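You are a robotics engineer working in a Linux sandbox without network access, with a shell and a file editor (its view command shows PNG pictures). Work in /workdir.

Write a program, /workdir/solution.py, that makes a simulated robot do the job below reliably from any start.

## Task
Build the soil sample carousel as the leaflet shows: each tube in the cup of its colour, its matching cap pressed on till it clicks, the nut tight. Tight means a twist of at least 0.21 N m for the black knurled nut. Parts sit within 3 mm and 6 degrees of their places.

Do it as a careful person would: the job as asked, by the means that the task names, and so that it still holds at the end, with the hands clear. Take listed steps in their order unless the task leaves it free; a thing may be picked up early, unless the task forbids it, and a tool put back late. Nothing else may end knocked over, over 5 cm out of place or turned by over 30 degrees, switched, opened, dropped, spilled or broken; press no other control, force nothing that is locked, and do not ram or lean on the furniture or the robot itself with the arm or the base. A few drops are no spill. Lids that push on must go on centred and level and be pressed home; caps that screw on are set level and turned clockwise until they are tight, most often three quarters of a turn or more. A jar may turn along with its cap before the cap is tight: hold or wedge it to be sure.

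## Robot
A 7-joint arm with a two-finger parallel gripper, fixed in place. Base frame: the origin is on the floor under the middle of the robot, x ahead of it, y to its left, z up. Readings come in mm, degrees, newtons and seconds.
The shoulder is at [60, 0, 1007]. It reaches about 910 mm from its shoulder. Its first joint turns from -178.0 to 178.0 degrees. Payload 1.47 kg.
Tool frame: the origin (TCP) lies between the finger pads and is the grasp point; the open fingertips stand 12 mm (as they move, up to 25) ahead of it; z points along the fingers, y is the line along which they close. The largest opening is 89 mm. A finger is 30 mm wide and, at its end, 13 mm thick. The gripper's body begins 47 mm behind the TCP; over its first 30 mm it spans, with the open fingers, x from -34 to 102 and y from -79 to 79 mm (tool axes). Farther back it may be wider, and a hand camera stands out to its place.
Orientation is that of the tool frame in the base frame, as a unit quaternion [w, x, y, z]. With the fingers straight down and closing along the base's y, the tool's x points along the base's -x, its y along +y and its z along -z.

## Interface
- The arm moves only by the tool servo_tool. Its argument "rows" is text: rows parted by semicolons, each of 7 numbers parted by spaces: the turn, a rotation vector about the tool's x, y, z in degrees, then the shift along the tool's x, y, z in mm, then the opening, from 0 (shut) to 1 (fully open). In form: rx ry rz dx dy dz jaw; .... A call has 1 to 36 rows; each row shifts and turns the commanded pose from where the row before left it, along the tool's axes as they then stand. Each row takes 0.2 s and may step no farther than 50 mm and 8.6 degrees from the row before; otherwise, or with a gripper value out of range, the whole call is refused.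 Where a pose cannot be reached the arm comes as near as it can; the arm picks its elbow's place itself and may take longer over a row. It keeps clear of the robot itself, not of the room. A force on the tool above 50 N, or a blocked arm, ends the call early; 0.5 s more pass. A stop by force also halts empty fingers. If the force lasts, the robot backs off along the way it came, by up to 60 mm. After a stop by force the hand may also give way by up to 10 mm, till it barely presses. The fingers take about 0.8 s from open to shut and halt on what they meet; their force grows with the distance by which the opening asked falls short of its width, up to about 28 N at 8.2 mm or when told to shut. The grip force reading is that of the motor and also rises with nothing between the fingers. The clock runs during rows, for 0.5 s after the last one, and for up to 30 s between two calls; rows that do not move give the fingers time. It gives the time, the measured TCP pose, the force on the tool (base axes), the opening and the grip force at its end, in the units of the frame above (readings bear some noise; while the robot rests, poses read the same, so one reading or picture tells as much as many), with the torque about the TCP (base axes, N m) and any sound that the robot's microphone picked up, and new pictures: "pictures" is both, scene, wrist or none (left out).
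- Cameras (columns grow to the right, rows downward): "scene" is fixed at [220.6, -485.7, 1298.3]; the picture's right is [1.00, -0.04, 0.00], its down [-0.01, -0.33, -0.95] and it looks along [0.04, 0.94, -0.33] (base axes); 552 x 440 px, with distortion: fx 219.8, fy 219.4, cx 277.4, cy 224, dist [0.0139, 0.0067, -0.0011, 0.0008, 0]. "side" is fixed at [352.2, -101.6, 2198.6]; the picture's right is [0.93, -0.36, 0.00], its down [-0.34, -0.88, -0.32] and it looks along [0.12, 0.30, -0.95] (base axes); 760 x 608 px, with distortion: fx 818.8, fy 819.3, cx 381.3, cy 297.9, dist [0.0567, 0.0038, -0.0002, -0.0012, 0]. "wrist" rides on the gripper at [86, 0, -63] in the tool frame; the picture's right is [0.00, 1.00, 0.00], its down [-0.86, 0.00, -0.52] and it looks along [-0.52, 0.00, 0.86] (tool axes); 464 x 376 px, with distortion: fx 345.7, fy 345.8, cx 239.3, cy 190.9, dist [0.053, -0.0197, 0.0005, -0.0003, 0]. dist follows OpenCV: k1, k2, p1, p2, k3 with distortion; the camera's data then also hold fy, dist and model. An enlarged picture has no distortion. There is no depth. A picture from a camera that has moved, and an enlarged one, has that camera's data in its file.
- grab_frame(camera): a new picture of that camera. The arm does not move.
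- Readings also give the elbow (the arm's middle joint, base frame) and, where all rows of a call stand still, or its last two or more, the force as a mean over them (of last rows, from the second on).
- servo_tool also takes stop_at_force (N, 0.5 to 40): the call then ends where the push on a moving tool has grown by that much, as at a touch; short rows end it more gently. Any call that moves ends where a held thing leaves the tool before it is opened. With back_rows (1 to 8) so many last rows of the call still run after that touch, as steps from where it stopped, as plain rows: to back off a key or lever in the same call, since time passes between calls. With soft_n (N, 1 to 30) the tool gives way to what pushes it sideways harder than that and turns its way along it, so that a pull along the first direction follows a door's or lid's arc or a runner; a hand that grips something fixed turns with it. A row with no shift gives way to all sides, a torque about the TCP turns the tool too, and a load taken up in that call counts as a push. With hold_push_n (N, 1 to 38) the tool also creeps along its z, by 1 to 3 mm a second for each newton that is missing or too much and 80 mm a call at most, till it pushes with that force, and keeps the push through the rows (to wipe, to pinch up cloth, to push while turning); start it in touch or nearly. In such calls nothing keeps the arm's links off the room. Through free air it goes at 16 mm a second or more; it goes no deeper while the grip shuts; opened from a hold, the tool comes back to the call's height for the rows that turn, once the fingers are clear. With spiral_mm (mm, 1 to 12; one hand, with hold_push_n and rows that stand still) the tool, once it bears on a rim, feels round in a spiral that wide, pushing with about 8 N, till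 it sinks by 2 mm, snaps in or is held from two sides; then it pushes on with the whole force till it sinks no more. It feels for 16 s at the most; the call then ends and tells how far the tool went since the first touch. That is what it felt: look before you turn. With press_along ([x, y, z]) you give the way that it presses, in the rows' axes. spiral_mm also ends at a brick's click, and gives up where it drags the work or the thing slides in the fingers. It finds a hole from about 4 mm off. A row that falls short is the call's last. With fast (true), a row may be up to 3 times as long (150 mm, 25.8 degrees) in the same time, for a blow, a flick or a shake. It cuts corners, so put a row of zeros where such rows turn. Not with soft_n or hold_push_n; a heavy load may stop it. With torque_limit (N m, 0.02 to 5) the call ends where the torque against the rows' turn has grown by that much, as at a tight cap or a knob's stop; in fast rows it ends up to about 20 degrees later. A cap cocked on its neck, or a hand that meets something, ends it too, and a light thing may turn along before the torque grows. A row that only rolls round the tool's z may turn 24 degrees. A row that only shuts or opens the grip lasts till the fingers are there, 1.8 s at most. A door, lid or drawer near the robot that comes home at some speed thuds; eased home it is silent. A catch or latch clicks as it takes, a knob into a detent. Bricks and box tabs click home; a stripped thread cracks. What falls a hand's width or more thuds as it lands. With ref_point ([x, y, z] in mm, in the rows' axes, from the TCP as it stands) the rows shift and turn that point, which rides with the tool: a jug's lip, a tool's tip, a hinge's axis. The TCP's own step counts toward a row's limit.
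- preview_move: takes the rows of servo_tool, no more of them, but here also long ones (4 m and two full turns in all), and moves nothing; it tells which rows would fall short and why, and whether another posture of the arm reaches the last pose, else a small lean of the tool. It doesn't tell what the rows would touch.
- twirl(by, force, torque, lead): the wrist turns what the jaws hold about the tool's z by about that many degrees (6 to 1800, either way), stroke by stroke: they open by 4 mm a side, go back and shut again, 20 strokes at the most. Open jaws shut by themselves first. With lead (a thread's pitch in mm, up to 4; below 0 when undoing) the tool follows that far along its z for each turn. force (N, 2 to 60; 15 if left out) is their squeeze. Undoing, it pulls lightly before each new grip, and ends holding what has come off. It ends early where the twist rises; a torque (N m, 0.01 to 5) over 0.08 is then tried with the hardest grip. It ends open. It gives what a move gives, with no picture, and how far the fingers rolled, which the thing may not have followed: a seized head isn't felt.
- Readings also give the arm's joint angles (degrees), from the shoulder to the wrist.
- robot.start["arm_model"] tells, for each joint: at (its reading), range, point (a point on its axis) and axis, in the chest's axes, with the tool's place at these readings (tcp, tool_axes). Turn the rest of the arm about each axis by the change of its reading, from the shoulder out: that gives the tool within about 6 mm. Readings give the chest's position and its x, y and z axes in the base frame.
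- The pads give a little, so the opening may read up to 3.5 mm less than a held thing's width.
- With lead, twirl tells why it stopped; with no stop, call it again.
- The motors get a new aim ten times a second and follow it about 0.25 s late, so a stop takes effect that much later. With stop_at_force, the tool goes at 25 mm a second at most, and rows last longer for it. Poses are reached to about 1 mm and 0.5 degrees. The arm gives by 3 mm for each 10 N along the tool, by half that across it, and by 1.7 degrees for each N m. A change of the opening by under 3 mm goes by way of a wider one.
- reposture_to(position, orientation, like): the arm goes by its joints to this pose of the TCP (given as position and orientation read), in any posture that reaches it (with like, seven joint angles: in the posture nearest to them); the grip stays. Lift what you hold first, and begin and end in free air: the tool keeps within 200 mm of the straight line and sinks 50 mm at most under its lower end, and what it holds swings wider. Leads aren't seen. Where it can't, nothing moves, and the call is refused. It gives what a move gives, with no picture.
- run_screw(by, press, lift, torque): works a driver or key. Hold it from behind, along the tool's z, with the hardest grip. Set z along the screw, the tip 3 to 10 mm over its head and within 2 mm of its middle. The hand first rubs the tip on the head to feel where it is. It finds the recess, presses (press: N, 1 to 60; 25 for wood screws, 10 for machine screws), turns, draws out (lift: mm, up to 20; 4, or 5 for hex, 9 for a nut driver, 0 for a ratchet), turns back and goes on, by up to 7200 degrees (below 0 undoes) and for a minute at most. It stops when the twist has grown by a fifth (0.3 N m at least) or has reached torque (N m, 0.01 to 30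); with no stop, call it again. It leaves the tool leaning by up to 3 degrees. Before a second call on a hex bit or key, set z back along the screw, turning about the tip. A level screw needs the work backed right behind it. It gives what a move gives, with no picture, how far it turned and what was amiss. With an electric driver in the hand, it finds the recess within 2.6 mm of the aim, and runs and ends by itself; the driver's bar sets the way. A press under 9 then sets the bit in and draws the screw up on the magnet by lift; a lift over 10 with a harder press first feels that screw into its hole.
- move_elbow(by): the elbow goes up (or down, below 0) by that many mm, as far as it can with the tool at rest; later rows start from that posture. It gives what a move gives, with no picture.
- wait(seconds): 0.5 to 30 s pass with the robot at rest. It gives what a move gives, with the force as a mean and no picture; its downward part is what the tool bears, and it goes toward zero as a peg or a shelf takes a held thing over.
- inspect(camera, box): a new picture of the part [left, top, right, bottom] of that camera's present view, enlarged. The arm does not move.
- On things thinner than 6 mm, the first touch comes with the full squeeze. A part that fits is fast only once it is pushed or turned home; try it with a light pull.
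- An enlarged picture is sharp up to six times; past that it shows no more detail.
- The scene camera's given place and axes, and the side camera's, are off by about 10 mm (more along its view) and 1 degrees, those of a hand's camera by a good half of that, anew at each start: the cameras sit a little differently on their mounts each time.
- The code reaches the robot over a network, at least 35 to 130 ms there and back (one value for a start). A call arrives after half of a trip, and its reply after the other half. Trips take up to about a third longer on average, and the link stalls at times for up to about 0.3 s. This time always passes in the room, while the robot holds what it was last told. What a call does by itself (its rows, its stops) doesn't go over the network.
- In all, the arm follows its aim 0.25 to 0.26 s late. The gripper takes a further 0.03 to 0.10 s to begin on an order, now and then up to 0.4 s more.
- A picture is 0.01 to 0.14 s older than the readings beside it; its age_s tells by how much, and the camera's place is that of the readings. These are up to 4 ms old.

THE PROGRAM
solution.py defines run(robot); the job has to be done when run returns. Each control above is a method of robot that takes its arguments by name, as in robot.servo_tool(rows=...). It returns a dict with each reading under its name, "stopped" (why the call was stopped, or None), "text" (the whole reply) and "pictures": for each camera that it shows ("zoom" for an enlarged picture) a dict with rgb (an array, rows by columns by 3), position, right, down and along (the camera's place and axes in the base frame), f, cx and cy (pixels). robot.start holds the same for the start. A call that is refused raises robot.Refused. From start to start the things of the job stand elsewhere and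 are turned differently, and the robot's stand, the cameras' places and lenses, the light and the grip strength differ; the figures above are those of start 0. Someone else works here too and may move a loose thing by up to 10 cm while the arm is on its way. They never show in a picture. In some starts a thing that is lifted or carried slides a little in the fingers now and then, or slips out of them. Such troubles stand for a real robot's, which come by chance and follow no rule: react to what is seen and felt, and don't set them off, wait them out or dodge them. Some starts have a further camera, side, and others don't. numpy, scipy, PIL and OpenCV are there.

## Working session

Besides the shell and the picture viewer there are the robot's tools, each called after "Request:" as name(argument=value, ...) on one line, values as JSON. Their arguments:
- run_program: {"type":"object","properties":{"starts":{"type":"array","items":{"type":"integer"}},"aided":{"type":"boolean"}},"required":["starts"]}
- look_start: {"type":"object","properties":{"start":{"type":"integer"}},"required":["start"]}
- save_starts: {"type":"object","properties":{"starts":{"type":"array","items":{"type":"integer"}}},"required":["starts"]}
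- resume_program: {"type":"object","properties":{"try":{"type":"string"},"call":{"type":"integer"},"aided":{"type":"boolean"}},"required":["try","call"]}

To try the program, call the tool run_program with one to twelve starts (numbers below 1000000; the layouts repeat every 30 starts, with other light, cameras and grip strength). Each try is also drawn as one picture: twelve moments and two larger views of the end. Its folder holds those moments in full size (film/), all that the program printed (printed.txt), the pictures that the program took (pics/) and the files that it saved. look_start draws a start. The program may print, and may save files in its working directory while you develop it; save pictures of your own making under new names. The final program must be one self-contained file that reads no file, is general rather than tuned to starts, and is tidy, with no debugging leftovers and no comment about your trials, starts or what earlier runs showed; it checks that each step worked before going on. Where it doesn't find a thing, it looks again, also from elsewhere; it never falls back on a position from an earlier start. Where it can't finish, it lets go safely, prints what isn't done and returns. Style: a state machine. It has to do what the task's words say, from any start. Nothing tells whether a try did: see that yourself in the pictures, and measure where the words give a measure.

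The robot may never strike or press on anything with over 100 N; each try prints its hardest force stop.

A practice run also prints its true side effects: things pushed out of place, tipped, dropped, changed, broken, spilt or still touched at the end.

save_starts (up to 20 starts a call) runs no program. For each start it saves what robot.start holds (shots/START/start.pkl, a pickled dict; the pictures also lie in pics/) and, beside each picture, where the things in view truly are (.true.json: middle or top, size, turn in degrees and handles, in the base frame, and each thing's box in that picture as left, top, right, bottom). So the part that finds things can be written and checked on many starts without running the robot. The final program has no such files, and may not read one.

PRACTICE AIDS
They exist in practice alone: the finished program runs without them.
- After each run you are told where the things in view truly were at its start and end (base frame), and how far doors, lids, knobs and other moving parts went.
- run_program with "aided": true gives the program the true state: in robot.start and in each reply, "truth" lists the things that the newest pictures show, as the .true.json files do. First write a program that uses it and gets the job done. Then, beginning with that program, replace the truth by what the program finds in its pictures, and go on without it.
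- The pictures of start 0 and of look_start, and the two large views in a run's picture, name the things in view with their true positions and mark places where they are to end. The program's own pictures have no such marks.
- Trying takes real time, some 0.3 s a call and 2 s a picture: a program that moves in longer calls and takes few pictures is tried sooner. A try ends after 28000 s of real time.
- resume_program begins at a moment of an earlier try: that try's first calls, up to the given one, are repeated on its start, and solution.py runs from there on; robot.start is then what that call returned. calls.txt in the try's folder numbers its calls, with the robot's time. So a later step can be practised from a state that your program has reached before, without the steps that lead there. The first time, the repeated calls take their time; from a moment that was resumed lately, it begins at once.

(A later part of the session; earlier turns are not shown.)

```bash
cd /workdir && cat dev/f_plan.py
```

```text
# ---------------------------------------------------------------------------------------------
# Planning. A hold is the pose of a part in the tool frame.
# ---------------------------------------------------------------------------------------------

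HAND_BOXES = np.array([[[-36, -56, -170], [36, 56, -47]],       # body
                       [[-10, -79, -90], [10, 79, -45]],        # knuckles
                       [[-58, -22, -115], [-34, 22, -78]],      # plug
                       [[68, -18, -100], [112, 18, -60]],       # camera
                       [[36, -15, -135], [90, 15, -90]],        # its stalk
                       [[-50, -50, -300], [50, 50, -170]]])     # wrist
PALM = 47.0
HOVER = 90.0
GRIP_PLAY = 10.0
HEADINGS = np.arange(0.0, 360.0, 10.0)
TILTS = (0, -10, 10, -20, 20, -27, 27, -34, -42, -50, -58)
ROOMY = 9.0


def hands_for(hold, origins, headings, slant=0.0):
    """The hand poses that put a held part's origin at a point, its axis at a slant to the vertical."""
    hands = np.zeros((len(headings), 5))
    hands[:, 3], hands[:, 4] = headings, wrap(np.degrees(np.arctan2(-hold[0, 2], -hold[2, 2])) + slant)
    hands[:, :3] = origins - tool_axes(hands) @ hold[:3, 3]
    return hands


def best_hold(shape, angle, tilts):
    """The hold, at an angle between part and fingers, whose pads cover most of the grip zone.

    At each of the tilts the pads stay off what the part rests on. None if they cover too little.
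    """
    tip, axes = fingertip(shape.grip_width), turn([0, 180.0 + angle, 0])
    axis, depths = axes[:, 2], np.linspace(0, shape.grip_depth, 16)
    zone = shape.height - depths if axis[2] <= 0 else shape.bodies[0, 4] + depths
    ends = np.mgrid[-14:14.1:2, 0:1, tip - 6:tip + 8:0.25].reshape(3, -1).T
    origins = ends - zone[-1] * axis
    lines = origins[:, None] + zone[:, None] * axis
    covered = np.minimum(15 - abs(lines[..., 0]), tip - lines[..., 2]).clip(0, 3).mean(1) * shape.grip_depth / 3
    for tilt in tilts:
        up = tool_axes([0, 0, 0, 0, tilt])[2]
        if abs(axis @ up) < 0.5:
            ground = lines.mean(1) @ up - shape.radius
        else:
            ground = origins @ up + min(0, shape.height * (axis @ up)) + shape.flange
        covered[tip * up[2] - 15 * abs(up[0]) < ground + 2.2] = 0
    best = np.argmax(covered + 0.15 * ends[:, 2] - 0.1 * abs(lines[..., 0].mean(1)))
    return frame(origins[best], axes) if covered[best] > 3 else None


def centred(hold):
    """A hold as it is once the fingers have shut: the part's axis lies midway between them."""
    axis = hold[:3, 2]
    pivot = hold[:3, 3] + axis * dot(axis, 18 * UP - hold[:3, 3])
    righting = Rotation.align_vectors([unit(axis * [1, 0, 1])], [axis])[0].as_matrix()
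    return frame(pivot * [1, 0, 1] - righting @ pivot, righting) @ hold


def slid_holds(shape, hold, view):
    """Of the ways in which a part may have slid and swung in the fingers, those a picture supports."""
    holds = [frame((x, 0, z + 18)) @ frame(rotation=turn([0, angle, 0])) @ frame(-18 * UP) @ hold
             for x, z, angle in product(range(-9, 10, 3), range(-6, 19, 2), range(-30, 31, 3))]
    support = pooled(edge_support, shape, view.tool @ np.array(holds), [view], 25)
    return [hold, *(holds[index] for index in np.argsort(-support)[:5])]


def uprights(slant):
    """The slants nearer to standing that a part can be given in one trip."""
    return [LYING, -LYING] if abs(slant) > 135 else [STANDING]


def alike(slant):
    """The slant with which a part rests as it does now."""
    return [90.0 * round(slant / 90)]


@dataclass
class Errand:
    """One trip with a part: to the carousel, or else to a spot on the table."""

    part: Thing
    pick: np.ndarray
    hold: np.ndarray
    merit: float
    slant: float = 0.0          # of the part when it is set down
    fitting: bool = False
    spot: np.ndarray = None
    heading: float = 0.0


class Planner:
    def __init__(self, arm, scene):
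        self.arm, self.scene = arm, scene
        self.headroom = 22.0    # kept on the way across

    def clearance(self, hands, opening, points, load=None):
        """For each hand pose, the least distance of hand, forearm and load from points and table."""
        boxes = np.vstack([HAND_BOXES, finger_boxes(opening)])
        if load is not None:
            boxes = np.vstack([boxes, [[load.min(0), load.max(0)]]])
        middles, halves = boxes.mean(1), np.ptp(boxes, axis=1) / 2
        _, _, wrists, forearms = posture(hands, self.arm.shoulder)
        points = points[norm(points - hands[:, :3].mean(0)) < norm(np.ptp(hands[:, :3], axis=0)) + 520]
        gaps = []
        for hand, axes, wrist, forearm in zip(hands, tool_axes(hands), wrists, forearms):
            lows = hand[2] + middles @ axes[2] - halves @ abs(axes[2])
            high = points[points[:, 2] > lows.min() - 45]
            local = (high - hand[:3]) @ axes
            local = local[(abs(local[:, 0]) < 160) & (abs(local[:, 1]) < 125)]
            local[:, 1] = abs(local[:, 1])
            near_hand = (abs(local[:, None] - middles) - halves).max(2).min(initial=45)
            links = wrist - np.outer((0, 80, 160), forearm)
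            near_arm = norm(high[high[:, 2] > links[:, 2].min() - 105, None] - links).min(initial=105) - 60
            gaps.append(min(near_hand, near_arm, lows[:len(HAND_BOXES)].min() - self.scene.table))
        return np.array(gaps)

    def fitness(self, hands, opening, points):
        """How freely the hand comes down to each pose from its hover; below zero it does not."""
        ease = np.minimum(self.arm.ease(hands), self.arm.ease(raised(hands, HOVER)))
        fitness = np.full(len(hands), -99.0)
        some = np.flatnonzero(ease > 0)
        if len(some):
            gaps = np.min([self.clearance(raised(hands[some], by), opening, points)
                           for by in (0, 0.3 * HOVER, 0.65 * HOVER, HOVER)], axis=0)
            fitness[some] = np.minimum(gaps, 15) * np.clip(0.8 + ease[some] / 200, 0, 1) - 1.5
        return fitness

    def is_free(self, hand, opening, part=None, hold=None):
        """Whether a hand pose is in easy reach, with room all round."""
        load = None if part is None else apply(hold, part.shape.hull)
        return (self.arm.ease(hand) > 0
                and self.clearance(hand[None], opening, self.scene.obstacles(part), load)[0] > 25)

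    def route(self, goal, opening, part=None, hold=None):
        """The lowest clear way to a hand pose: up and across, and then down."""
        start, shoulder = self.arm.hand, self.arm.shoulder
        points = self.scene.obstacles(part)
        load = None if part is None else apply(hold, part.shape.hull)

        def unwound(hand):
            azimuth = bearing(hand[:3] - shoulder)
            return np.r_[hand[:3], azimuth + (hand[3] - azimuth) % 360, hand[4]]

        def above(hand, z, inward):
            options = np.tile(raised(hand, z - hand[2]), (8, 1))
            options[:, :2] -= np.outer(inward + 25 * np.arange(8), unit((hand[:3] - shoulder)[:2]))
            return options[np.argmax(np.minimum(self.arm.ease(options), 0))]

        start, goal, options = unwound(start), unwound(np.array(goal, float)), []
        for inward, rise in product((0, 90), range(0, 330, 30)):
            first, last = (above(hand, max(start[2], goal[2]) + rise, inward) for hand in (start, goal))
            up, across, down = between(start, first, 30), between(first, last, 45), between(last, goal, 30)
            if self.arm.ease(np.vstack([up, across, down])).min() < min(-6, self.arm.ease(start) - 1):
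                continue
            wide = self.clearance(np.vstack([first, across]), opening, points, load).min()
            narrow = self.clearance(np.vstack([up, down]), opening, points, load).min()
            options.append((min(wide - self.headroom, narrow - 2), min(wide, narrow), np.vstack([up, across]), down))
            if options[-1][0] >= 0:
                break
        _, gap, across, down = max(options, key=lambda option: option[0], default=(0, -99, 0, 0))
        if gap < -3:
            raise Trouble("there is no clear way")
        return across, down

    def picks(self, part, pose, tilt, turns):
        """The ways to grip a part at a tilt, for each turn about the closing line that is to follow."""
        if 12 < lean_of(pose) < 168:
            foot = bearing(-pose[:3, 2])
            sides = [([foot], lean_of(pose)), ([foot + 180], -lean_of(pose))]
        else:
            sides = [(HEADINGS, posture_of(pose))]
        for headings, slant in sides:
            for goal in turns(slant):
                later = wrap(tilt - slant + goal)
                hold = best_hold(part.shape, tilt - slant, (tilt, later)) if -72 < later < 50 else None
                if hold is not None:
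                    yield hands_for(hold, pose[:3, 3], headings, slant), goal

    def errands(self, part, pose, tilts, turns, points, direct=False):
        """The best errand for each tilt, as far as the pick goes; the best first."""
        found = []
        for tilt in tilts:
            for hands, slant in self.picks(part, pose, tilt, turns):
                merit = self.fitness(hands, part.shape.grip_width + GRIP_PLAY, points)
                holds = [np.linalg.inv(tool_frame(hand)) @ pose for hand in hands]
                if direct and part.shape.symmetry:
                    berths = np.vstack([self.berths(part, hold) for hold in holds])
                    merit[(self.arm.ease(raised(berths, part.entry)) < 3) | (self.arm.ease(berths) < 8)] = -99
                for failed in part.failed_grasps:
                    merit *= 1 - 0.4 * (norm(wrap(hands[:, 3:] - failed[3:])) < 25) * (merit > 0)
                best = merit.argmax()
                found.append(Errand(part, hands[best], holds[best], merit[best], slant, direct))
        found = [errand for errand in found if errand.merit > 0]
        return sorted(found, key=lambda errand: 0.06 * abs(errand.pick[4]) - min(errand.merit, ROOMY))

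    def direct(self, part, pose, points):
        """The grasp with which a standing part can go straight to its place: upright, if that reaches."""
        if lean_of(pose) > 12:
            return None
        for tilt in (0, -10, -20):
            hands = hands_for(best_hold(part.shape, tilt, [tilt]), self.scene.place_of(part)[:3, 3], HEADINGS)
            if (self.arm.ease(raised(hands, part.entry)) > 3).sum() > 8:
                break
        return next(iter(self.errands(part, pose, [tilt], lambda slant: [0], points, direct=True)), None)

    def handy(self, part):
        """Whether a part can wait where it is: upright, and not to be hemmed in by the carousel."""
        if part.handy_at is not part.pose:
            if lean_of(part.pose) > 12 or part.pose[2, 3] > self.scene.table + 10:
                return False
            if norm(part.pose[:2, 3] - self.scene.spindle) < 250:
                errand = self.direct(part, part.pose, np.vstack([self.scene.clutter, self.scene.carousel(part)]))
                if errand is None or errand.merit < 4:
                    return False
        part.handy_at = part.pose
        return True

    def errand(self, part, shift):
        """What to do with a part next, if anything; with shift, it is to go to another spot."""
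        points = self.scene.obstacles(part)
        if not shift and self.scene.over_place(part) and not part.on_spindle:
            points = self.scene.obstacles(part, self.scene.socket(part))
        direct = None if shift else self.direct(part, part.pose, points)
        if direct and (direct.merit > 3 or self.scene.over_place(part)):
            return direct
        for turns in (uprights, alike):
            for errand in self.errands(part, part.pose, TILTS, turns, points)[:6]:
                if direct and direct.merit > errand.merit - 1:
                    return direct
                if self.find_spot(errand):
                    return errand
        return direct

    def room_for(self, part):
        """An errand that moves away a neighbour which keeps a part from being taken."""
        scene, width = self.scene, part.shape.grip_width + GRIP_PLAY
        neighbours = [other for other in scene.loose if other is not part and other.pose is not None]
        for turns in (uprights, alike):
            for errand in self.errands(part, part.pose, TILTS, turns, scene.obstacles(*scene.loose))[:3]:
                for other in neighbours:
                    if self.fitness(errand.pick[None], width, apply(other.pose, other.shape.hull))[0] < 1:
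                        other.shunned.append((part.pose[:2, 3], 130 + other.shape.radius))
                        shift = self.errand(other, shift=True)
                        if shift:
                            return shift
        return None

    def next_errand(self):
        """First stands up and clears away what needs it; then takes the parts in their order."""
        first, *later = self.scene.loose
        awkward = sorted((part for part in later if part.pose is not None and not self.handy(part)),
                         key=lambda part: (part.failures, -part.shape.middle(part.pose)[2]))
        options = chain((self.errand(part, shift=True) for part in awkward), map(self.room_for, awkward))
        return next(filter(None, options), None) or self.errand(first, shift=False) or self.room_for(first)

    def setting_down(self, errand, spot, headings):
        """The hand poses that set the part of an errand down about a spot."""
        shape, slant = errand.part.shape, np.radians(errand.slant)
        axes = UP * np.cos(slant) - towards(np.array(headings, float)) * np.sin(slant)
        rest = shape.radius if abs(errand.slant) == LYING else shape.height / 2
        origins = np.r_[spot, self.scene.table + rest] - axes * shape.height / 2
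        return hands_for(errand.hold, origins, headings, errand.slant)

    def grounded(self, hand, part, hold):
        """A hand pose raised or lowered till the hand or its load touches the table."""
        corners = [corner for box in (*HAND_BOXES, *finger_boxes(0)[1:]) for corner in product(*box.T)]
        tip = fingertip(part.shape.grip_width)
        points = np.vstack([corners, [[-15, 0, tip], [15, 0, tip]], apply(hold, part.shape.hull)])
        return raised(hand, self.scene.table - apply(tool_frame(hand), points)[:, 2].min())

    def find_spot(self, errand):
        """Gives an errand a free spot on the table from which the part is easy to take again."""
        part, scene = errand.part, self.scene
        extent = max(part.shape.radius, part.shape.height / 2 * (abs(errand.slant) == LYING))
        points = np.vstack([scene.obstacles(part), scene.carousel()])
        spots, room = scene.floor_space[:, :2], scene.floor_space[:, 2] - extent
        gap = cKDTree(points[:, :2]).query(spots)[0] - extent
        reach = norm(spots - scene.shoulder[:2])
        merit = (np.minimum(gap, 50) + 0.5 * np.minimum(room, 60) - 0.06 * norm(spots - errand.pick[:2])
                 - 0.3 * np.maximum(reach - 620, 0) - 0.3 * np.maximum(400 - reach, 0))
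        merit[(gap < 8) | (room < 5) | (reach > 700) | (norm(spots - scene.spindle) < 140)] = -np.inf
        for spot, radius in part.shunned:
            merit[norm(spots - spot) < radius] = -np.inf
        options = []
        while len(options) < 10 and np.isfinite(merit.max(initial=-np.inf)):
            spot = spots[merit.argmax()]
            merit[norm(spots - spot) < 50] = -np.inf
            hands = self.setting_down(errand, spot, HEADINGS)
            fitness = self.fitness(hands, part.shape.grip_width + GRIP_PLAY, scene.obstacles(part))
            best, further = fitness.argmax(), ROOMY
            pose = tool_frame(hands[best]) @ errand.hold
            if errand.slant == STANDING and fitness[best] > 0:
                again = self.direct(part, pose, points)
                further = again.merit - 3 if again else -99
            elif fitness[best] > 0:
                again = self.errands(part, pose, TILTS, uprights, points)
                further = max((option.merit for option in again), default=0.1)
            options.append((min(fitness[best], further), spot, hands[best, 3]))
            if options[-1][0] >= ROOMY - 1:
                break
        fitness, errand.spot, errand.heading = max(options, key=lambda option: option[0], default=(0, None, 0))
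        return fitness > 0

    def berths(self, part, hold, place=None):
        """The hand poses that put a held part in its place on the carousel."""
        place = self.scene.place_of(part) if place is None else place
        headings = HEADINGS
        if part.shape.symmetry:
            headings = [yaw_of(place) - yaw_of(tool_frame(hands_for(hold, 0, [0])[0]) @ hold)]
        return hands_for(hold, place[:3, 3], headings)

    def berth(self, part, hold):
        """The best of the berths: in reach, clear of the rest, and with the place in the camera's sight."""
        hands = self.berths(part, hold)
        if len(hands) == 1:
            return hands[0]
        ease = self.arm.ease(raised(hands, part.entry))
        merit = np.minimum(ease, 40) - 200 * (ease < 0) - 0.03 * abs(wrap(hands[:, 3] - self.arm.hand[3]))
        if not part.on_spindle:
            outward = bearing(self.scene.place_of(part)[:2, 3] - self.scene.spindle)
            merit -= 30 * (abs(wrap(hands[:, 3] - outward)) < 35)
            points = self.scene.obstacles(part, self.scene.socket(part))
            merit += 5 * np.minimum(12, self.clearance(hands, part.shape.grip_width + GRIP_PLAY, points))
        return hands[merit.argmax()]

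    def vantages(self, camera, point, distance, count):
        """Hand poses in free air from which the camera looks at a point from different sides."""
        hands = np.array([camera.hand_facing(point, distance * farther, heading, tilt) for farther in (1, 1.3)
                          for tilt in (0, -15, -55) for heading in HEADINGS[::2]])
        hands = hands[self.arm.ease(hands) > 8]
        hands = hands[self.clearance(hands, FULL_OPENING, self.scene.obstacles()) > 30] if len(hands) else hands
        looks = tool_axes(hands) @ camera.mount[:3, 2]
        merit = -0.002 * norm(hands[:, :3] - point) - 0.001 * abs(wrap(hands[:, 3] - self.arm.hand[3]))
        merit -= 0.4 * behind(hands[:, :3] + tool_axes(hands) @ camera.mount[:3, 3], point + 20 * UP,
                              [(self.scene.base.shape, self.scene.base.pose)])
        chosen = []
        while len(chosen) < min(count, len(hands)):
            chosen.append(merit.argmax())
            merit -= np.maximum(0.6 - norm(looks - looks[chosen[-1]]), 0) * 2
        return hands[chosen]
```

```bash
cd /workdir && cat dev/g_job.py
```

```text
# ---------------------------------------------------------------------------------------------
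# The job
# ---------------------------------------------------------------------------------------------

NUT_TWIST = 0.27        # N m, a safe way above the 0.21 that is asked for
THREAD_PITCH = 1.25
THREAD_LENGTH = 8.0
MOST_SETBACKS = 40
MOST_TRIPS = 15         # to one part
MOST_SWEEPS = 7

# Arcs of views: azimuths, the camera's distance and height from the shoulder, heading, tilt.
SWEEPS = [[(range(-65, 100, 20), 500, 180, 100, -5), (range(100, -51, -25), 600, 275, 180, -50)],
          [(range(125, -50, -20), 540, 180, 265, -5), (range(-75, 130, 25), 400, 190, 180, -31)]]

# Views of the base: heading against its azimuth, tilt, and the TCP's height over the spindle.
CALIBRATION = [(45, 0, 60), (70, 20, 90), (110, -30, 80), (135, 0, 60), (180, -38, 90), (180, 15, 150),
               (225, 0, 60), (250, -30, 130), (290, 20, 90), (315, 0, 60)]


class State(Enum):
    SURVEY = auto()
    CALIBRATE = auto()
    TAKE_STOCK = auto()
    CHOOSE = auto()
    SEARCH = auto()
    APPROACH = auto()
    GRASP = auto()
    SET_DOWN = auto()
    CARRY = auto()
    ALIGN = auto()
    INSERT = auto()
    TIGHTEN = auto()
    RELEASE = auto()
    CHECK = auto()
    RECOVER = auto()
    FINISH = auto()
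    ABANDON = auto()
    END = auto()


class Job:
    """Each state is the method of its name, and gives the next state."""

    def __init__(self, robot):
        self.robot, self.arm = robot, Arm(robot)
        self.camera = Camera(robot.start["pictures"]["wrist"], self.arm.measured)
        self.scene = Scene(self.arm.shoulder)
        self.planner = Planner(self.arm, self.scene)
        self.sweeps, self.views, self.depths = 0, [], []
        self.calibrated, self.setbacks = False, 0
        self.part = self.errand = self.berth = None
        self.holding = False

    def run(self):
        state = State.SURVEY
        while state is not State.END:
            try:
                state = getattr(self, state.name.lower())()
            except (Trouble, self.robot.Refused) as trouble:
                print(f"{state.name.lower()}: {trouble}")
                state = State.RECOVER
            except GiveUp as reason:
                print(f"giving up: {reason}")
                state = State.ABANDON

    # -- helpers ----------------------------------------------------------------------------

    def look(self):
        self.arm.settle()
        picture = self.robot.inspect(camera="wrist", box=self.camera.box)["pictures"]["zoom"]
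        return View(picture, self.camera, self.arm.measured, self.arm.opening)

    def cloud(self):
        return np.vstack([apply(view.pose, points) for view, points in self.depths])

    def gripping(self):
        return self.arm.jaw == 0 and -5 < self.arm.opening - self.part.shape.grip_width < 3

    def loosen(self):
        self.arm.set_opening(self.part.shape.grip_width + GRIP_PLAY)
        self.holding = False

    def ensure(self, arrived=True):
        """After a move: the load has to be there still, and the hand where it was sent."""
        if self.holding and not self.gripping():
            self.holding = False
            self.part.lose(self.arm.measured[:3, 3])
            raise Trouble(f"the {self.part.name} slipped out of the fingers")
        if not arrived:
            raise Trouble(f"a move ended early ({self.arm.reply['stopped']})")

    def travel(self, goal):
        load = (self.part, self.errand.hold) if self.holding else ()
        across, down = self.planner.route(goal, self.arm.opening, *load)
        arrived = self.arm.glide(across)
        if not arrived and "force" in (self.arm.reply["stopped"] or ""):
            self.planner.headroom = 44.0
        self.ensure(arrived)
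        if norm(down[-1] - across[-1]) > 0.01:
            self.ensure(self.arm.follow(down))

    def rise(self, height):
        """Goes straight up, as far towards a height as the arm reaches."""
        goals = [raised(self.arm.hand, by) for by in np.linspace(max(height - self.arm.hand[2], 0), 0, 8)]
        self.arm.line(next((goal for goal in goals if self.arm.ease(goal) > -4), goals[-1]))
        self.ensure(not self.arm.reply["stopped"])

    def get_clear(self):
        near = norm(self.arm.hand[:2] - self.scene.spindle) < 70
        self.rise(self.scene.table + (SPINDLE_TIP + 100 if near else 170))

    def look_about(self, point, distance, count):
        views = []
        for hand in self.planner.vantages(self.camera, point, distance, count):
            self.travel(hand)
            views.append(self.look())
        return views

    def see_hold(self, view):
        """Fits the part between the fingers, which centre it; False if it does not show there."""
        self.ensure()
        shape, hold = self.part.shape, self.errand.hold
        axis, closing = view.tool[:3, :3] @ hold[:3, 2], view.tool[:3, 1]
        axes = np.stack([np.cross(closing, axis), closing, axis], 1)

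        def fit(start, slack, reaches):
            return judge(shape, adjust(shape, view.tool @ start, [view], slack, axes=axes, reaches=reaches), [view])

        sighting = fit(hold, (1, 0.1, 0.3, 0, 0.5, 2), (1.5, 1, 0.7))
        starts = [hold] if sighting.edges > 0.85 else slid_holds(shape, hold, view)
        slid = max((fit(start, (5, 0.3, 5, 0, 8, 8), (4, 2, 1, 0.7)) for start in starts), key=lambda s: s.edges)
        far = norm(shape.middle(slid.pose) - shape.middle(sighting.pose)) > 2.5 or slid.pose[:3, 2] @ axis < 0.996
        sighting = slid if far and slid.edges > sighting.edges + 0.04 else sighting
        if not sighting.good:
            return False
        marked, clearness = turn_to_mark(shape, sighting.pose, [view]) if shape.symmetry > 1 else (None, 0)
        self.errand.hold = np.linalg.inv(view.tool) @ (marked if clearness > 1.5 else sighting.pose)
        return True

    def see_fitted(self, part, views, others):
        """Fits a part about its place on the carousel."""
        height = 0.2 if part.fitted else 1.5
        slack = (0.4, 0.4, height, 0, 0, 3) if part.on_spindle else (2, 2, height, 1, 1, 0)
        pose = adjust(part.shape, self.scene.place_of(part), views, slack, others, reaches=(3, 2, 1, 0.7))
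        return judge(part.shape, pose, views, others)

    def nearest_berth(self, heading, place=None):
        hands = self.planner.berths(self.part, self.errand.hold, place)
        return hands[abs(wrap(hands[:, 3] - heading)).argmin()]

    def height_left(self):
        """How far the held part is above where it is to be let go."""
        return self.arm.measured[2, 3] - self.berth[2]

    # -- states -----------------------------------------------------------------------------

    def survey(self):
        """Takes pairs of pictures all over the table."""
        if self.sweeps == MOST_SWEEPS:
            raise GiveUp("a part cannot be found or taken")
        arm, arcs = self.arm, SWEEPS[self.sweeps % len(SWEEPS)]
        hands = [self.camera.hand_at(arm.shoulder + reach * towards(azimuth) + height * UP, azimuth + heading, tilt)
                 for azimuths, reach, height, heading, tilt in arcs for azimuth in azimuths]
        self.sweeps, self.views, self.depths = self.sweeps + 1, [], []
        arm.set_opening(FULL_OPENING)
        if self.calibrated:
            azimuth = bearing(arm.hand[:3] - arm.shoulder)
            self.travel(np.r_[arm.shoulder + 450 * towards(azimuth) + 120 * UP, azimuth + 180, 0])
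        for hand in hands:
            if arm.swing(hand):
                first = self.look()
                self.ensure(arm.line(np.r_[hand[:3] + 60 * tool_axes(hand)[:, 1], hand[3:]]))
                self.views += [first, self.look()]
                self.depths.append((first, depth_points(*self.views[-2:])))
        if not self.views:
            raise Trouble("no point of view can be reached")
        return State.TAKE_STOCK if self.calibrated else State.CALIBRATE

    def calibrate(self):
        """Finds the base, and looks at it from all sides to learn how the camera sits."""
        scene, mount = self.scene, self.camera.mount
        scene.find_base(self.views[::2], self.cloud())
        if scene.base.pose is None:
            return State.SURVEY
        scene.map_clutter(self.cloud(), self.views)
        tip, views = apply(scene.base.pose, SPINDLE_TIP * UP), []
        for heading, tilt, height in CALIBRATION:
            heading += bearing(tip - scene.shoulder)
            hand = self.camera.hand_facing(tip - 70 * UP, (height + 140) / np.cos(np.radians(tilt + 31)), heading, tilt)
            hand = np.r_[tip + height * UP, heading, 0] if tilt == 0 else hand
            if self.planner.is_free(hand, FULL_OPENING):
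                self.travel(hand)
                views.append(self.look())
        sighting = scene.calibrate(views + showing(self.views[::2], scene.base.pose[:3, 3]))
        if sighting.edges < 0.65 or sighting.mark < 0.5:
            print("the base does not show clearly")
            self.camera.mount = mount
            self.rise(self.arm.shoulder[2] + 120)
            return State.SURVEY
        scene.learn_ground(self.views)
        self.calibrated = True
        return State.TAKE_STOCK

    def take_stock(self):
        """Finds the loose parts, the clutter and the bare table in the survey."""
        scene = self.scene
        scene.review(self.views)
        for part in sorted(scene.loose, key=lambda part: (part.kind == "tube", -part.shape.radius)):
            if part.pose is None:
                scene.find(part, self.views)
                part.searches += 1
        scene.map_clutter(self.cloud(), self.views)
        scene.map_table(self.views)
        return State.CHOOSE

    def choose(self):
        """Has lost parts sought, those that are not yet needed only twice; then plans an errand."""
        loose = self.scene.loose
        if not loose:
            return State.FINISH
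        for self.part in loose:
            if self.part.pose is None and self.part.searches == 0:
                return State.SEARCH
        if any(part.pose is None and (part.searches < 2 or part is loose[0]) for part in loose):
            return State.SURVEY
        self.part = loose[0]
        place = self.scene.place_of(self.part)
        if self.part.kind not in ("cap", "nut") and seated(self.part.shape, self.part.pose, place):
            self.part.fitted = True
            return State.CHOOSE
        self.errand = self.planner.next_errand()
        if self.errand is None:
            print(f"there is no way to go on with the {self.part.name}")
            for part in loose:
                part.pose = None
            return State.SURVEY
        self.part = self.errand.part
        self.part.trips += 1
        if self.part.trips > MOST_TRIPS:
            raise GiveUp(f"the {self.part.name} has been tried too often")
        return State.APPROACH

    def search(self):
        """Looks about where a part was last, and sees whether its neighbours are still there."""
        scene, part = self.scene, self.part
        self.arm.set_opening(FULL_OPENING)
        near = norm(part.last_seen[:2] - scene.spindle) < 100
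        views = self.look_about(np.r_[part.last_seen[:2], scene.table + (70 if near else 20)], 340, 3 + near)
        part.searches = 1
        scene.review(views)
        for lost in scene.loose:
            if lost.pose is None:
                scene.find(lost, views)
        return State.CHOOSE

    def approach(self):
        """Hovers over the part and sees whether it and its neighbours are still there."""
        errand, part = self.errand, self.part
        hover = raised(errand.pick, HOVER)
        self.travel(np.r_[hover[:4], max(hover[4], -35)])
        self.arm.set_opening(part.shape.grip_width + 40)
        view, before = self.look(), part.pose
        sighting = self.scene.sight(part, before, [view])
        if not sighting.good:
            part.failed_grasps.append(errand.pick)
            part.lose()
            raise Trouble(f"the {part.name} is not where it was")
        part.pose = sighting.pose
        self.scene.review([view])
        turned = abs(wrap(yaw_of(before) - yaw_of(part.pose))) * (part.shape.symmetry > 0)
        if (any(other.pose is None and other.searches == 0 for other in self.scene.loose) or turned > 6
                or norm(part.pose[:3, 3] - before[:3, 3]) > 4 or part.pose[:3, 2] @ before[:3, 2] < 0.997):
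            return State.CHOOSE
        errand.pick[:3] += part.shape.middle(part.pose) - part.shape.middle(before)
        return State.GRASP

    def grasp(self):
        """Feels its way down to the part, grips it and lifts it."""
        arm, errand, part = self.arm, self.errand, self.part
        self.loosen()
        self.ensure(arm.line(raised(errand.pick, HOVER)))
        arm.feel(errand.pick, 4)
        reached = arm.measured[2, 3] < errand.pick[2] + 2.5
        if reached:
            arm.set_opening(0)
        if not self.gripping():
            part.failed_grasps.append(errand.pick)
            part.lose()
            raise Trouble(f"the fingers did not {'close on' if reached else 'get down to'} the {part.name}")
        errand.hold = centred(np.linalg.inv(arm.measured) @ part.pose)
        self.holding = True
        if part.kind in ("cap", "nut") and errand.fitting and self.scene.over_place(part):
            self.berth = self.nearest_berth(errand.pick[3], frame(
                np.r_[part.pose[:2, 3], self.scene.place_of(part)[2, 3]]))
            return State.INSERT
        self.rise(errand.pick[2] + HOVER)
        return State.CARRY if errand.fitting else State.SET_DOWN

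    def set_down(self):
        """Puts the part on a free spot of the table."""
        arm, errand, part = self.arm, self.errand, self.part
        errand.fitting = False
        if errand.spot is None and not self.planner.find_spot(errand):
            raise GiveUp(f"there is no free spot for the {part.name}")
        spot, errand.spot = errand.spot, None
        part.shunned.append((spot, 50))
        self.travel(raised(self.planner.setting_down(errand, spot, [errand.heading])[0], HOVER))
        seen = self.see_hold(self.look())
        hand = self.planner.setting_down(errand, spot, [errand.heading])[0]
        hand[4] = np.clip(hand[4], max(arm.hand[4] - 15, -74), arm.hand[4] + 15)
        hand = self.planner.grounded(hand, part, errand.hold)
        self.ensure(arm.line(raised(hand, HOVER - 10)))
        arm.feel(raised(hand, -4), 3)
        self.ensure()
        if arm.measured[2, 3] > hand[2] + (5 if seen else 25):
            raise Trouble("the spot is not free")
        part.shunned.pop()
        pose = tool_frame(hand) @ errand.hold
        part.pose = levelled(pose)
        self.loosen()
        if not seen or pose[:3, 2] @ part.pose[:3, 2] < 0.99:
            part.lose()
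        self.rise(hand[2] + HOVER)
        return State.CHOOSE

    def carry(self):
        """Brings the part low over the table to the carousel, and only there lifts it over its place."""
        part, hand, spindle = self.part, self.arm.hand, self.scene.spindle
        self.berth = self.planner.berth(part, self.errand.hold)
        distance = part.shape.radius + 130
        if norm(hand[:2] - spindle) > distance + 30:
            gate = np.r_[spindle + distance * unit(hand[:2] - spindle), hand[2], self.berth[3:]]
            if self.planner.is_free(gate, self.arm.opening, part, self.errand.hold):
                self.travel(gate)
        self.travel(raised(self.berth, part.entry))
        return State.ALIGN

    def align(self):
        """Sees how the part sits in the fingers and where its place truly is, and lines them up."""
        scene, part, view = self.scene, self.part, self.look()
        if not self.see_hold(view):
            raise Trouble(f"the {part.name} does not show well between the fingers")
        place = scene.place_of(part)
        if not part.on_spindle:
            socket = scene.socket(part)
            sighting = self.see_fitted(socket, [view], [*scene.others(part, socket),
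                                                        (part.shape, view.tool @ self.errand.hold)])
            if sighting.good and seated(socket.shape, sighting.pose, scene.place_of(socket)):
                socket.pose = sighting.pose
            mouth = socket.shape.height * UP if part.kind == "cap" else np.r_[part.seat[:2, 3], 0]
            place[:2, 3] = apply(socket.pose, mouth)[:2]
        planned, self.berth = self.berth, self.nearest_berth(self.berth[3], place)
        if abs(self.berth[4] - planned[4]) > 12 or abs(wrap(self.berth[3] - planned[3])) > 25:
            print(f"the {part.name} has turned in the fingers")
            self.get_clear()
            return State.SET_DOWN
        self.ensure(self.arm.line(raised(self.berth, self.part.entry - (30 if part.kind == "cap" else 8))))
        return State.INSERT

    def insert(self):
        """Lowers the part into its place, feeling for the way in if it catches."""
        arm, part = self.arm, self.part
        if part.kind == "nut":
            self.berth = raised(self.berth, THREAD_LENGTH)
        lowest = self.scene.table + SPINDLE_TIP - PALM + 4
        bears = not part.on_spindle or self.berth[2] > lowest
        if not bears:
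            self.berth[2] = lowest
        arm.heard = ""

        def down():
            self.ensure()
            return self.height_left() < 2.5

        arm.feel(raised(self.berth, -3 * bears), 4)
        if not down():
            arm.press(10 if part.kind == "cap" else 7, spiral_mm=3)
        if not down() and part.shape.symmetry:
            arm.press(6, turns=[1] * 6 + [-1] * 12 + [1] * 6)
        if not down() and "snap" not in arm.heard:
            raise Trouble(f"the {part.name} stops {self.height_left():.0f} mm short of its place")
        if part.kind == "cap":
            arm.feel(raised(arm.hand, -20), 6 if "snap" in arm.heard else 14)
        if not part.on_spindle:
            home = self.nearest_berth(self.berth[3])
            self.ensure(arm.line(np.r_[home[:2], arm.measured[2, 3] + 0.3, arm.hand[3:]]))
        return State.TIGHTEN if part.kind == "nut" else State.RELEASE

    def tighten(self):
        """Runs the nut down, watching it sink, and then measures the twist that it bears."""
        arm, nut, scene = self.arm, self.part, self.scene
        place, hold = scene.place_of(nut), best_hold(nut.shape, 0, [0])
        height, heading = THREAD_LENGTH, self.berth[3]
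        nut.lose(place[:3, 3])
        for turn_of_hand in range(6):
            self.loosen()
            view = self.look()
            pose = adjust(nut.shape, frame(height * UP) @ place, [view], (0.3, 0.3, 4, 0, 0, 0), scene.others())
            before, height = height, pose[2, 3] - place[2, 3]
            if not judge(nut.shape, pose, [view], scene.others()).good:
                raise Trouble("the nut is not on the spindle")
            if turn_of_hand and height > max(before - 0.7, 2):
                raise Trouble("the nut does not run down")
            self.ensure(arm.line(hands_for(hold, place[:3, 3] + max(height, 1.5) * UP, [heading])[0]))
            resists = arm.twirl(by=1080, force=15, torque=NUT_TWIST, lead=THREAD_PITCH)
            if resists and self.twist_borne() > 0.9 * NUT_TWIST:
                return State.RELEASE
        raise Trouble("the nut does not get tight")

    def twist_borne(self):
        """Turns on by single degrees with the hardest grip, till the twist is reached."""
        arm, twists = self.arm, [0.0, 0.0]
        arm.set_opening(0)
        while self.gripping() and len(twists) < 18 and min(twists[-2:]) < NUT_TWIST:
            arm.run_rows([[0, 0, 1.0, 0, 0, 0]])
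            twists.append(arm.reply["wrist_torque"][2])
        arm.aim = arm.measured
        return np.sort(twists)[-2:].mean()

    def release(self):
        self.loosen()
        self.part.lose(self.scene.place_of(self.part)[:3, 3])
        self.rise(self.scene.table + SPINDLE_TIP + 50)
        return State.CHECK

    def check(self):
        """Sees whether the part sits in its place, and the earlier ones still do."""
        scene, part = self.scene, self.part
        place, others = scene.place_of(part), scene.others(part)
        self.arm.set_opening(FULL_OPENING)
        views = [self.look()]
        for again in (True, False):
            sighting = self.see_fitted(part, views, others)
            if sighting.good and seated(part.shape, sighting.pose, place):
                part.pose, part.fitted = sighting.pose, True
                scene.review(views)
                return State.CHOOSE
            if again:
                views += self.look_about(part.shape.middle(place), 230, 2)
        raise Trouble(f"the {part.name} does not sit in its place")

    def recover(self):
        """Gets clear; a part that is still held is tried again, or set down for a new grip."""
        self.setbacks += 1
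        if self.setbacks > MOST_SETBACKS:
            raise GiveUp("too much has gone wrong")
        if self.part is None:
            self.rise(self.arm.shoulder[2] + 120)
            return State.SURVEY
        self.part.failures += 1
        if not self.holding and self.arm.opening < self.part.shape.grip_width + 5:
            self.loosen()
        self.get_clear()
        if not self.holding:
            return State.CHOOSE
        return State.CARRY if self.errand.fitting and self.part.failures % 2 else State.SET_DOWN

    def finish(self):
        self.rise(self.scene.table + 350)
        print("The carousel is built.")
        return State.END

    def abandon(self):
        """Puts down what is held, gets clear and tells what is left to do."""
        for step in (self.get_clear, self.set_down, self.let_go):
            with suppress(Trouble, GiveUp, self.robot.Refused):
                if self.holding:
                    step()
        if self.calibrated:
            with suppress(Trouble, self.robot.Refused):
                self.rise(self.scene.table + 350)
        print("Not done:", ", ".join(part.name for part in self.scene.loose))
        return State.END

    def let_go(self):
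        """Lowers the held part onto whatever is below it."""
        self.arm.feel(raised(self.arm.hand, self.scene.table - self.arm.hand[2]), 3)
        self.loosen()


def run(robot):
    Job(robot).run()
```

```bash
cd /workdir && cat dev/d_sight.py
```

```text
# ---------------------------------------------------------------------------------------------
# Sight
# ---------------------------------------------------------------------------------------------

CLEAR = 32


def finger_boxes(opening):
    """The boxes of the finger on the side of +y: lowest and highest corner in the tool frame."""
    y, tip = opening / 2, fingertip(opening)
    return np.array([[[-15, y, tip - 38], [15, y + 7, tip]],
                     [[-8, y, tip - 50], [8, y + 13, tip]],
                     [[-12, y + 2, tip - 75], [12, y + 24, tip - 36]],
                     [[-12, y + 2, tip - 80], [12, y + 40, tip - 52]]])


class Camera:
    """The hand camera: where it sits on the tool, and how it renders the table's colour."""

    def __init__(self, picture, tool):
        axes = np.array([picture["right"], picture["down"], picture["along"]]).T
        self.mount = np.linalg.inv(tool) @ frame(picture["position"], Rotation.from_matrix(axes).as_matrix())
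        self.box = [0, 0, picture["rgb"].shape[1], picture["rgb"].shape[0]]
        self.ground = np.ones(3)

    def hand_at(self, eye, heading, tilt):
        """The hand pose that puts the camera at a point."""
        hand = np.array([0, 0, 0, heading, tilt], float)
        hand[:3] = eye - tool_axes(hand) @ self.mount[:3, 3]
        return hand

    def hand_facing(self, point, distance, heading, tilt):
        along = tool_axes([0, 0, 0, heading, tilt]) @ self.mount[:3, 2]
        return self.hand_at(point - distance * along, heading, tilt)


class View:
    """An undistorted picture of the hand camera, with the pose of the tool that took it."""

    def __init__(self, picture, camera, tool, opening):
        self.rgb, self.camera, self.tool, self.opening = picture["rgb"], camera, tool, opening
        self.focal, self.centre = picture["f"], np.array([picture["cx"], picture["cy"]])
        self.size = np.array(self.rgb.shape[1::-1])
        self.tones = np.sqrt(self.rgb.astype(np.float32))
        smooth = cv2.GaussianBlur(self.tones, (0, 0), 0.8)
        x, y = (cv2.Sobel(smooth, -1, *way) / 8 for way in ((1, 0), (0, 1)))
        self.faintest = max(0.07, 4 * float(np.median(norm(x[::4, ::4]))))
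        doubled = np.stack([dot(x, x) - dot(y, y), 2 * dot(x, y)], -1)
        strength = dot(x, x) + dot(y, y) + (3 * self.faintest) ** 2
        self.directions = cv2.GaussianBlur(doubled / strength[..., None], (0, 0), 1.4)

    @property
    def pose(self):
        return self.tool @ self.camera.mount

    @property
    def eye(self):
        return self.pose[:3, 3]

    def project(self, points):
        """The pixels of points, and whether they lie in the picture."""
        pose = self.pose
        x, y, depth = np.moveaxis((points - pose[:3, 3]) @ pose[:3, :3], -1, 0)
        scale = self.focal / np.maximum(depth, 1.0)
        u, v = x * scale + self.centre[0], y * scale + self.centre[1]
        inside = (u > 2) & (v > 2) & (u < self.size[0] - 3) & (v < self.size[1] - 3) & (depth > 20)
        return np.stack([u, v], -1), inside

    def rays(self, pixels):
        local = np.concatenate([(pixels - self.centre) / self.focal, np.ones_like(pixels[..., :1])], -1)
        return local @ self.pose[:3, :3].T

    def read(self, image, points, *layers):
        """What an image of this view holds at points, and whether they lie in it."""
        pixels, inside = self.project(points)
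        pixels = np.rint(pixels * inside[..., None]).astype(int)
        return image[(pixels[..., 1], pixels[..., 0], *layers)], inside

    @cached_property
    def colours(self):
        """How strongly each pixel shows each colour; it counts in full from CLEAR on."""
        relative = np.float32(cv2.GaussianBlur(self.rgb, (0, 0), 0.7) / self.camera.ground)
        hue, saturation, value = cv2.split(cv2.cvtColor(relative, cv2.COLOR_RGB2HSV))
        layers = [saturation / least * (abs(wrap(hue - middle)) < spread) * (value > 0.2)
                  for middle, spread, least in HUES.values()]
        layers[COLOURS.index("grey")] *= (value < 0.95) & (saturation < 0.3)
        layers.append((0.62 - value) / 0.17 * (saturation < 0.35))
        return np.uint8(np.clip(CLEAR * np.stack(layers, -1), 0, 255))

    def behind_fingers(self, points, margin=0.8):
        to_tool, hidden = np.linalg.inv(self.tool), np.zeros(len(points), bool)
        for mirror in ([1, 1, 1], [1, -1, 1]):
            eye = self.camera.mount[:3, 3] * mirror
            way = apply(to_tool, points) * mirror - eye + 1e-9
            for low, high in finger_boxes(self.opening):
                crossings = np.sort([(low - margin - eye) / way, (high + margin - eye) / way], axis=0)
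                hidden |= crossings[0].max(1) < np.minimum(crossings[1].min(1), 1.0)
        return hidden

    def shows(self, points, things):
        """Which points lie in the picture, hidden neither by fingers nor by (shape, pose) pairs."""
        seen = self.project(points)[1] & ~self.behind_fingers(points)
        return seen & ~behind(points, self.eye, things)


def behind(points, eye, things):
    """Which points are hidden from an eye by the bodies of (shape, pose) pairs."""
    hidden, skin = np.zeros(len(points), bool), 0.25
    rays = unit(points - eye)
    for shape, pose in things:
        middle = shape.middle(pose) - eye
        if not (dot(middle, middle) - (rays @ middle) ** 2 < shape.radius ** 2 + shape.height ** 2 / 4).any():
            continue
        to_part = np.linalg.inv(pose)
        local = apply(to_part, points)
        way = apply(to_part, eye) - local + 1e-9
        x, y, inner, outer, bottom, top = shape.bodies.T[:, :, None]
        enter, leave = np.sort([(bottom + skin - local[:, 2]) / way[:, 2],
                                (top - skin - local[:, 2]) / way[:, 2]], axis=0).clip(0, 1)
        x, y = local[:, 0] - x, local[:, 1] - y
        nearest = np.clip(-(x * way[:, 0] + y * way[:, 1]) / dot(way[:, :2], way[:, :2]), enter, leave)
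        first, least, last = (np.hypot(x + t * way[:, 0], y + t * way[:, 1]) for t in (enter, nearest, leave))
        hidden |= ((leave > enter) & (least < outer - skin)
                   & (np.maximum(first, last) > inner + skin)).any(0)
    return hidden


def placed(poses, points, shifted=True):
    """Points, or directions, of a part at one pose or at many."""
    turned = points @ np.swapaxes(poses[..., :3, :3], -1, -2)
    return turned + poses[..., None, :3, 3] if shifted else turned


def outline(edges, poses, eye):
    """The points and tangents of a shape's edges as an eye sees them."""
    points, tangents = placed(poses, edges[:, :3]), placed(poses, edges[:, 3:6], shifted=False)
    sideways = np.cross(tangents, eye - points)
    distance = np.maximum(norm(sideways), 20.0)[..., None]
    sideways, radius = unit(sideways), edges[:, 6:]
    lean = radius / distance
    return points + radius * (sideways * np.sqrt(1 - lean ** 2) + np.cross(sideways, tangents) * lean), tangents


def picture_normals(view, points, tangents):
    along = unit(view.project(points + 0.1 * tangents)[0] - view.project(points)[0])
    return along, np.stack([-along[..., 1], along[..., 0]], -1)


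def match_edges(shape, pose, view, others, reach):
    """Seeks the shape's visible edges in a picture, up to reach mm from where they should be.

    Gives the indices of the edges sought, whether each was found, and the plane through the eye
    that it was found in, as a normal in the camera's axes.
    """
    points, tangents = outline(shape.edges, pose, view.eye)
    sought = np.flatnonzero(view.shows(points, [(shape, pose), *others]))
    if len(sought) < 8:
        return sought[:0], np.zeros(0, bool), np.zeros((0, 3))
    pixels = view.project(points[sought])[0]
    along, across = picture_normals(view, points[sought], tangents[sought])
    reach = max(1.5, reach * view.focal / norm(pose[:3, 3] - view.eye))
    steps = np.arange(-reach - 3, reach + 3.1, 0.5)
    profiles = 0
    for aside in (-1.5, 0, 1.5):
        at = (pixels + aside * along)[:, None] + steps[:, None] * across[:, None]
        profiles = profiles + cv2.remap(view.tones, at.astype(np.float32), None, cv2.INTER_LINEAR,
                                        borderMode=cv2.BORDER_REPLICATE) / 3
    slope = 2 * norm(gaussian_filter1d(profiles, 1.3, axis=1, order=1))
    before, here, after = slope[:, :-2], slope[:, 1:-1], slope[:, 2:]
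    offsets = steps[1:-1] + 0.25 * (before - after) / np.minimum(before - 2 * here + after, -1e-9)
    peaks = (here >= before) & (here > after) & (here > view.faintest) & (abs(offsets) < reach)
    merit = peaks * here / (here + 0.5) * np.exp(-np.minimum(offsets / reach, 2).clip(-2) ** 2)
    best = np.arange(len(sought)), merit.argmax(1)
    found = pixels + np.where(peaks[best], offsets[best], 0)[:, None] * across
    planes = unit(np.cross(view.rays(found), view.rays(found + along))) @ view.pose[:3, :3]
    return sought, peaks[best], planes


def misfit(shape, pose, view, match):
    """For the edges found: their points, planes, distances from these, and the noise to expect."""
    sought, found, planes = match
    points = outline(shape.edges[sought[found]], pose, view.eye)[0]
    planes, rays = planes[found] @ view.pose[:3, :3].T, points - view.eye
    return points, planes, dot(planes, rays), np.hypot(0.15, 0.4 * norm(rays) / view.focal)


def moved(pose, change, axes, pivot):
    """A pose shifted along axes and turned about them at a pivot."""
    rotation = turn(axes @ change[3:])
    return frame(pivot + axes @ change[:3] - rotation @ pivot, rotation) @ pose


def adjust(shape, guess, views, slack, others=(), axes=np.eye(3), reaches=(4, 2, 1, 0.7),
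           calibrate=False, starts=None):
    """Fits a shape's edges to pictures; slack tells how far it may shift and turn, along axes.

    With calibrate, the camera's mount is fitted too; starts then gives for each view the pose
    at which that view by itself shows the shape.
    """
    camera, pivot = views[0].camera, shape.middle(guess)
    slack = np.r_[slack, np.array([20, 20, 20, 2, 2, 2]) * calibrate]
    mount, change, pose = camera.mount, np.zeros(12), guess
    for reach in reaches:
        matches = [match_edges(shape, start, view, others, reach)
                   for view, start in zip(views, starts or [pose] * len(views))]
        for step in range(6 if starts else 3):
            normal, target = np.eye(12), -change
            for view, match in zip(views, matches):
                points, planes, gaps, noise = misfit(shape, pose, view, match)
                own = view.pose[:3, :3]
                rows = slack * np.c_[planes @ axes, np.radians(np.cross(points - pivot, planes)) @ axes,
                                     -planes @ own, -np.radians(np.cross(points - view.eye, planes)) @ own]
                scale = np.maximum(noise, 20 / 2.5 ** step if starts else reach / 3)
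                weights = 0.1 / noise ** 2 / (1 + (gaps / scale) ** 2)
                normal, target = normal + rows.T @ (rows * weights[:, None]), target - rows.T @ (gaps * weights)
            change = change + np.linalg.solve(normal, target)
            pose = moved(guess, (change * slack)[:6], axes, pivot)
            camera.mount = mount @ frame((change * slack)[6:9], turn((change * slack)[9:]))
        starts = None
    return pose


def colour_support(shape, poses, view, visible=True):
    """How well the colours agree at one pose or at many, from 0 to 1, and how many dabs tell."""
    points, normals = placed(poses, shape.dabs[:, :3]), placed(poses, shape.dabs[:, 3:6], shifted=False)
    strength, inside = view.read(view.colours, points, shape.dabs[:, 6].astype(int))
    rays, shows = unit(view.eye - points), shape.dabs[:, 7]
    from_below = (shows == BESIDE) & (dot(rays, poses[..., None, :3, 2]) < 0)
    counts = inside & visible & (dot(normals, rays) * np.where(from_below, -1, 1) > 0.15)
    must, must_not = counts & (shows == SHOWS), counts & (shows != SHOWS)

    def mean(values, where):
        return (values * where).sum(-1) / (where.sum(-1) + 0.3)

    usual = np.maximum(mean(strength, must), CLEAR)[..., None]
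    right = mean(np.minimum(strength / CLEAR, 1), must)
    wrong = mean(np.clip(2 * strength / usual - 0.6, 0, 1), must_not)
    return right * (1 - wrong), must.sum(-1)


def edge_support(shape, poses, view):
    """How well edges of the right direction lie near the shape's at many poses, and how many tell."""
    points, tangents = outline(shape.edges[::len(shape.edges) // 70 + 1], poses, view.eye)
    doubled, inside = view.read(view.directions, points)
    x, y = np.moveaxis(picture_normals(view, points, tangents)[1], -1, 0)
    agreement = inside * (doubled[..., 0] * (x * x - y * y) + doubled[..., 1] * 2 * x * y)
    return agreement.sum(-1) / (inside.sum(-1) + 1), inside.sum(-1)


@dataclass
class Sighting:
    """A pose, and how well the pictures bear it out."""

    pose: np.ndarray
    edges: float        # share of the visible edges that are there
    colour: float
    count: int          # edges sought
    mark: float = 9.0   # how clearly the mark tells the turn

    @property
    def good(self):
        return self.count >= 20 and self.edges > 0.5 and self.colour > (0.2 if self.edges > 0.85 else 0.5)

    @property
    def absent(self):
        return self.count >= 40 and self.edges < 0.5 and self.colour < 0.4

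    @property
    def merit(self):
        return self.edges + self.colour

    @property
    def tally(self):
        """Like merit, but it grows with the number of edges that the pose explains."""
        return (self.edges - 0.45) * self.count * self.colour


def judge(shape, pose, views, others=()):
    sought, there, agreement, dabs = 0, 0, 0.0, 0
    for view in views:
        match = match_edges(shape, pose, view, others, 1.0)
        _, _, gaps, noise = misfit(shape, pose, view, match)
        sought, there = sought + len(match[0]), there + (abs(gaps) < 0.3 + 1.5 * noise).sum()
        if shape.colour:
            visible = view.shows(apply(pose, shape.dabs[:, :3]), [(shape, pose), *others])
            share, count = colour_support(shape, pose, view, visible)
            agreement, dabs = agreement + share * count, dabs + count
    return Sighting(pose, there / max(sought, 1), agreement / dabs if dabs else 1.0, sought)


def turn_to_mark(shape, pose, views, others=()):
    """Of the like turns of a part, the one that has its mark in place; and how clear that is."""
    turns = [pose @ upright((0, 0, 0), 360.0 * k / shape.symmetry) for k in range(shape.symmetry)]
    contrasts = []
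    for option in turns:
        samples = [np.zeros(1)]
        for view in views:
            rows = [apply(option, shape.mark + [0, y, 0]) for y in (0, -3, 3)]
            on, *beside = (view.read(view.tones, row)[0].mean(-1) for row in rows)
            clear = np.all([view.shows(row, [(shape, option), *others]) for row in rows], axis=0)
            samples.append(np.min(shape.mark_sign * (on - np.array(beside)), axis=0)[clear])
        contrasts.append(np.concatenate(samples).mean())
    order = np.argsort(contrasts)
    return turns[order[-1]], contrasts[order[-1]] - max(contrasts[order[-2]], 0)


def resting_poses(shape, posture, centres):
    """The poses of a part in a posture about each of some centres, at all turns that differ."""
    sector = 360.0 if posture == LYING else 360.0 / shape.symmetry if shape.symmetry else 1.0
    step = 15.0 if posture == LYING else 6.0 if shape.symmetry == 4 else 9.0
    turns = Rotation.from_euler("yz", [[posture, yaw] for yaw in np.arange(0, sector, step)],
                                degrees=True).as_matrix()
    poses = np.tile(np.eye(4), (len(centres), len(turns), 1, 1))
    poses[..., :3, :3] = turns
    poses[..., :3, 3] = centres[:, None] - turns[:, :, 2] * shape.height / 2
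    return poses.reshape(-1, 4, 4)


def coloured_places(shape, view, level):
    """Points at a level which the picture shows near to a patch that may be the part."""
    def distance_to(mask):
        return cv2.distanceTransform(np.uint8(~mask), cv2.DIST_L2, 3).clip(0, 1e4) * pixel

    pixel = (view.eye[2] - level) / max(-view.pose[2, 2], 0.5) / view.focal
    coloured = view.colours[..., COLOURS.index(shape.colour)] > 0.8 * CLEAR
    small = shape.radius < 30
    too_wide = distance_to(distance_to(~coloured) > 30) < 36
    near = distance_to(distance_to(~coloured | too_wide) > 2) < (40 if shape.symmetry == 1 else 12)
    step = max((3.0 if small else 5.0) / pixel, 1.0)
    pixels = np.mgrid[0:view.size[0] - 1:step, 0:view.size[1] - 1:step].reshape(2, -1).T
    rays = view.rays(pixels[near[pixels[:, 1].astype(int), pixels[:, 0].astype(int)]])
    rays = rays[unit(rays)[:, 2] < -0.5]
    points = view.eye + rays * (level - view.eye[2]) / rays[:, 2:]
    return points[~view.behind_fingers(points, 3.0)]


def pooled(measure, shape, poses, views, doubt):
    """A measure of support at many poses, as a mean over the views that see each."""
    total, weight = np.zeros(len(poses)), np.full(len(poses), float(doubt))
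    for view in views:
        seen = np.flatnonzero(view.project(shape.middle(poses))[1])
        for some in np.array_split(seen, len(seen) // 2000 + 1):
            share, count = measure(shape, poses[some], view)
            total[some] += share * count
            weight[some] += count
    return total / weight


def best_poses(shape, poses, views, count):
    """The few poses, well apart, that some pictures support best, each with its merit."""
    merit = 3 * pooled(edge_support, shape, poses, views, 25)
    if shape.colour:
        merit += pooled(colour_support, shape, poses, views, 5)
    best = []
    while len(best) < count and merit.max(initial=0) > 0:
        best.append((merit.max(), poses[merit.argmax()]))
        near = norm(shape.middle(poses) - shape.middle(best[-1][1])) < 15
        merit[near & (abs(poses[:, 2, 2] - best[-1][1][2, 2]) < 0.5)] = 0
    return best


def posture_of(pose):
    return 90.0 * round(lean_of(pose) / 90)


def resting_slack(pose, height=3.0):
    lean = 8.0 * (3 < lean_of(pose) < 177)
    return np.array([8, 8, height, lean, lean, 10])


def depth_points(first, second):
    """Points, in the first camera's frame, of all that shows edges in two pictures side by side."""
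    baseline = second.eye - first.eye
    down = unit(np.cross(first.pose[:3, 2], baseline))
    axes = np.stack([unit(baseline), down, np.cross(unit(baseline), down)], 1)
    lens = np.array([[first.focal, 0, first.centre[0]], [0, first.focal, first.centre[1]], [0, 0, 1]])
    span = 112
    pair = [cv2.warpPerspective(view.rgb, lens @ axes.T @ view.pose[:3, :3] @ np.linalg.inv(lens),
                                tuple(map(int, view.size)), borderMode=cv2.BORDER_REPLICATE)
            for view in (first, second)]
    matcher = cv2.StereoSGBM_create(0, span, 5, P1=300, P2=1500, disp12MaxDiff=1, uniquenessRatio=15,
                                    speckleWindowSize=60, speckleRange=1)
    shift = matcher.compute(*(np.pad(image, ((0, 0), (span, 0), (0, 0))) for image in pair))[:, span:] / 16
    tones = cv2.GaussianBlur(np.sqrt(pair[0].astype(np.float32)), (0, 0), 1)
    along, across = (norm(cv2.Sobel(tones, -1, *way) / 8) for way in ((1, 0), (0, 1)))
    telling = (along > 2 * first.faintest) & (along > 0.35 * across)
    v, u = np.nonzero(telling & (shift > 8) & (np.arange(first.size[0]) > shift + 2))
    local = np.c_[u - first.centre[0], v - first.centre[1], np.full(len(u), first.focal)]
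    points = first.eye + (local * norm(baseline) / shift[v, u, None]) @ axes.T
    clear = ~first.behind_fingers(points, 4.0) & ~second.behind_fingers(points, 4.0)
    return apply(np.linalg.inv(first.pose), points[clear])
```

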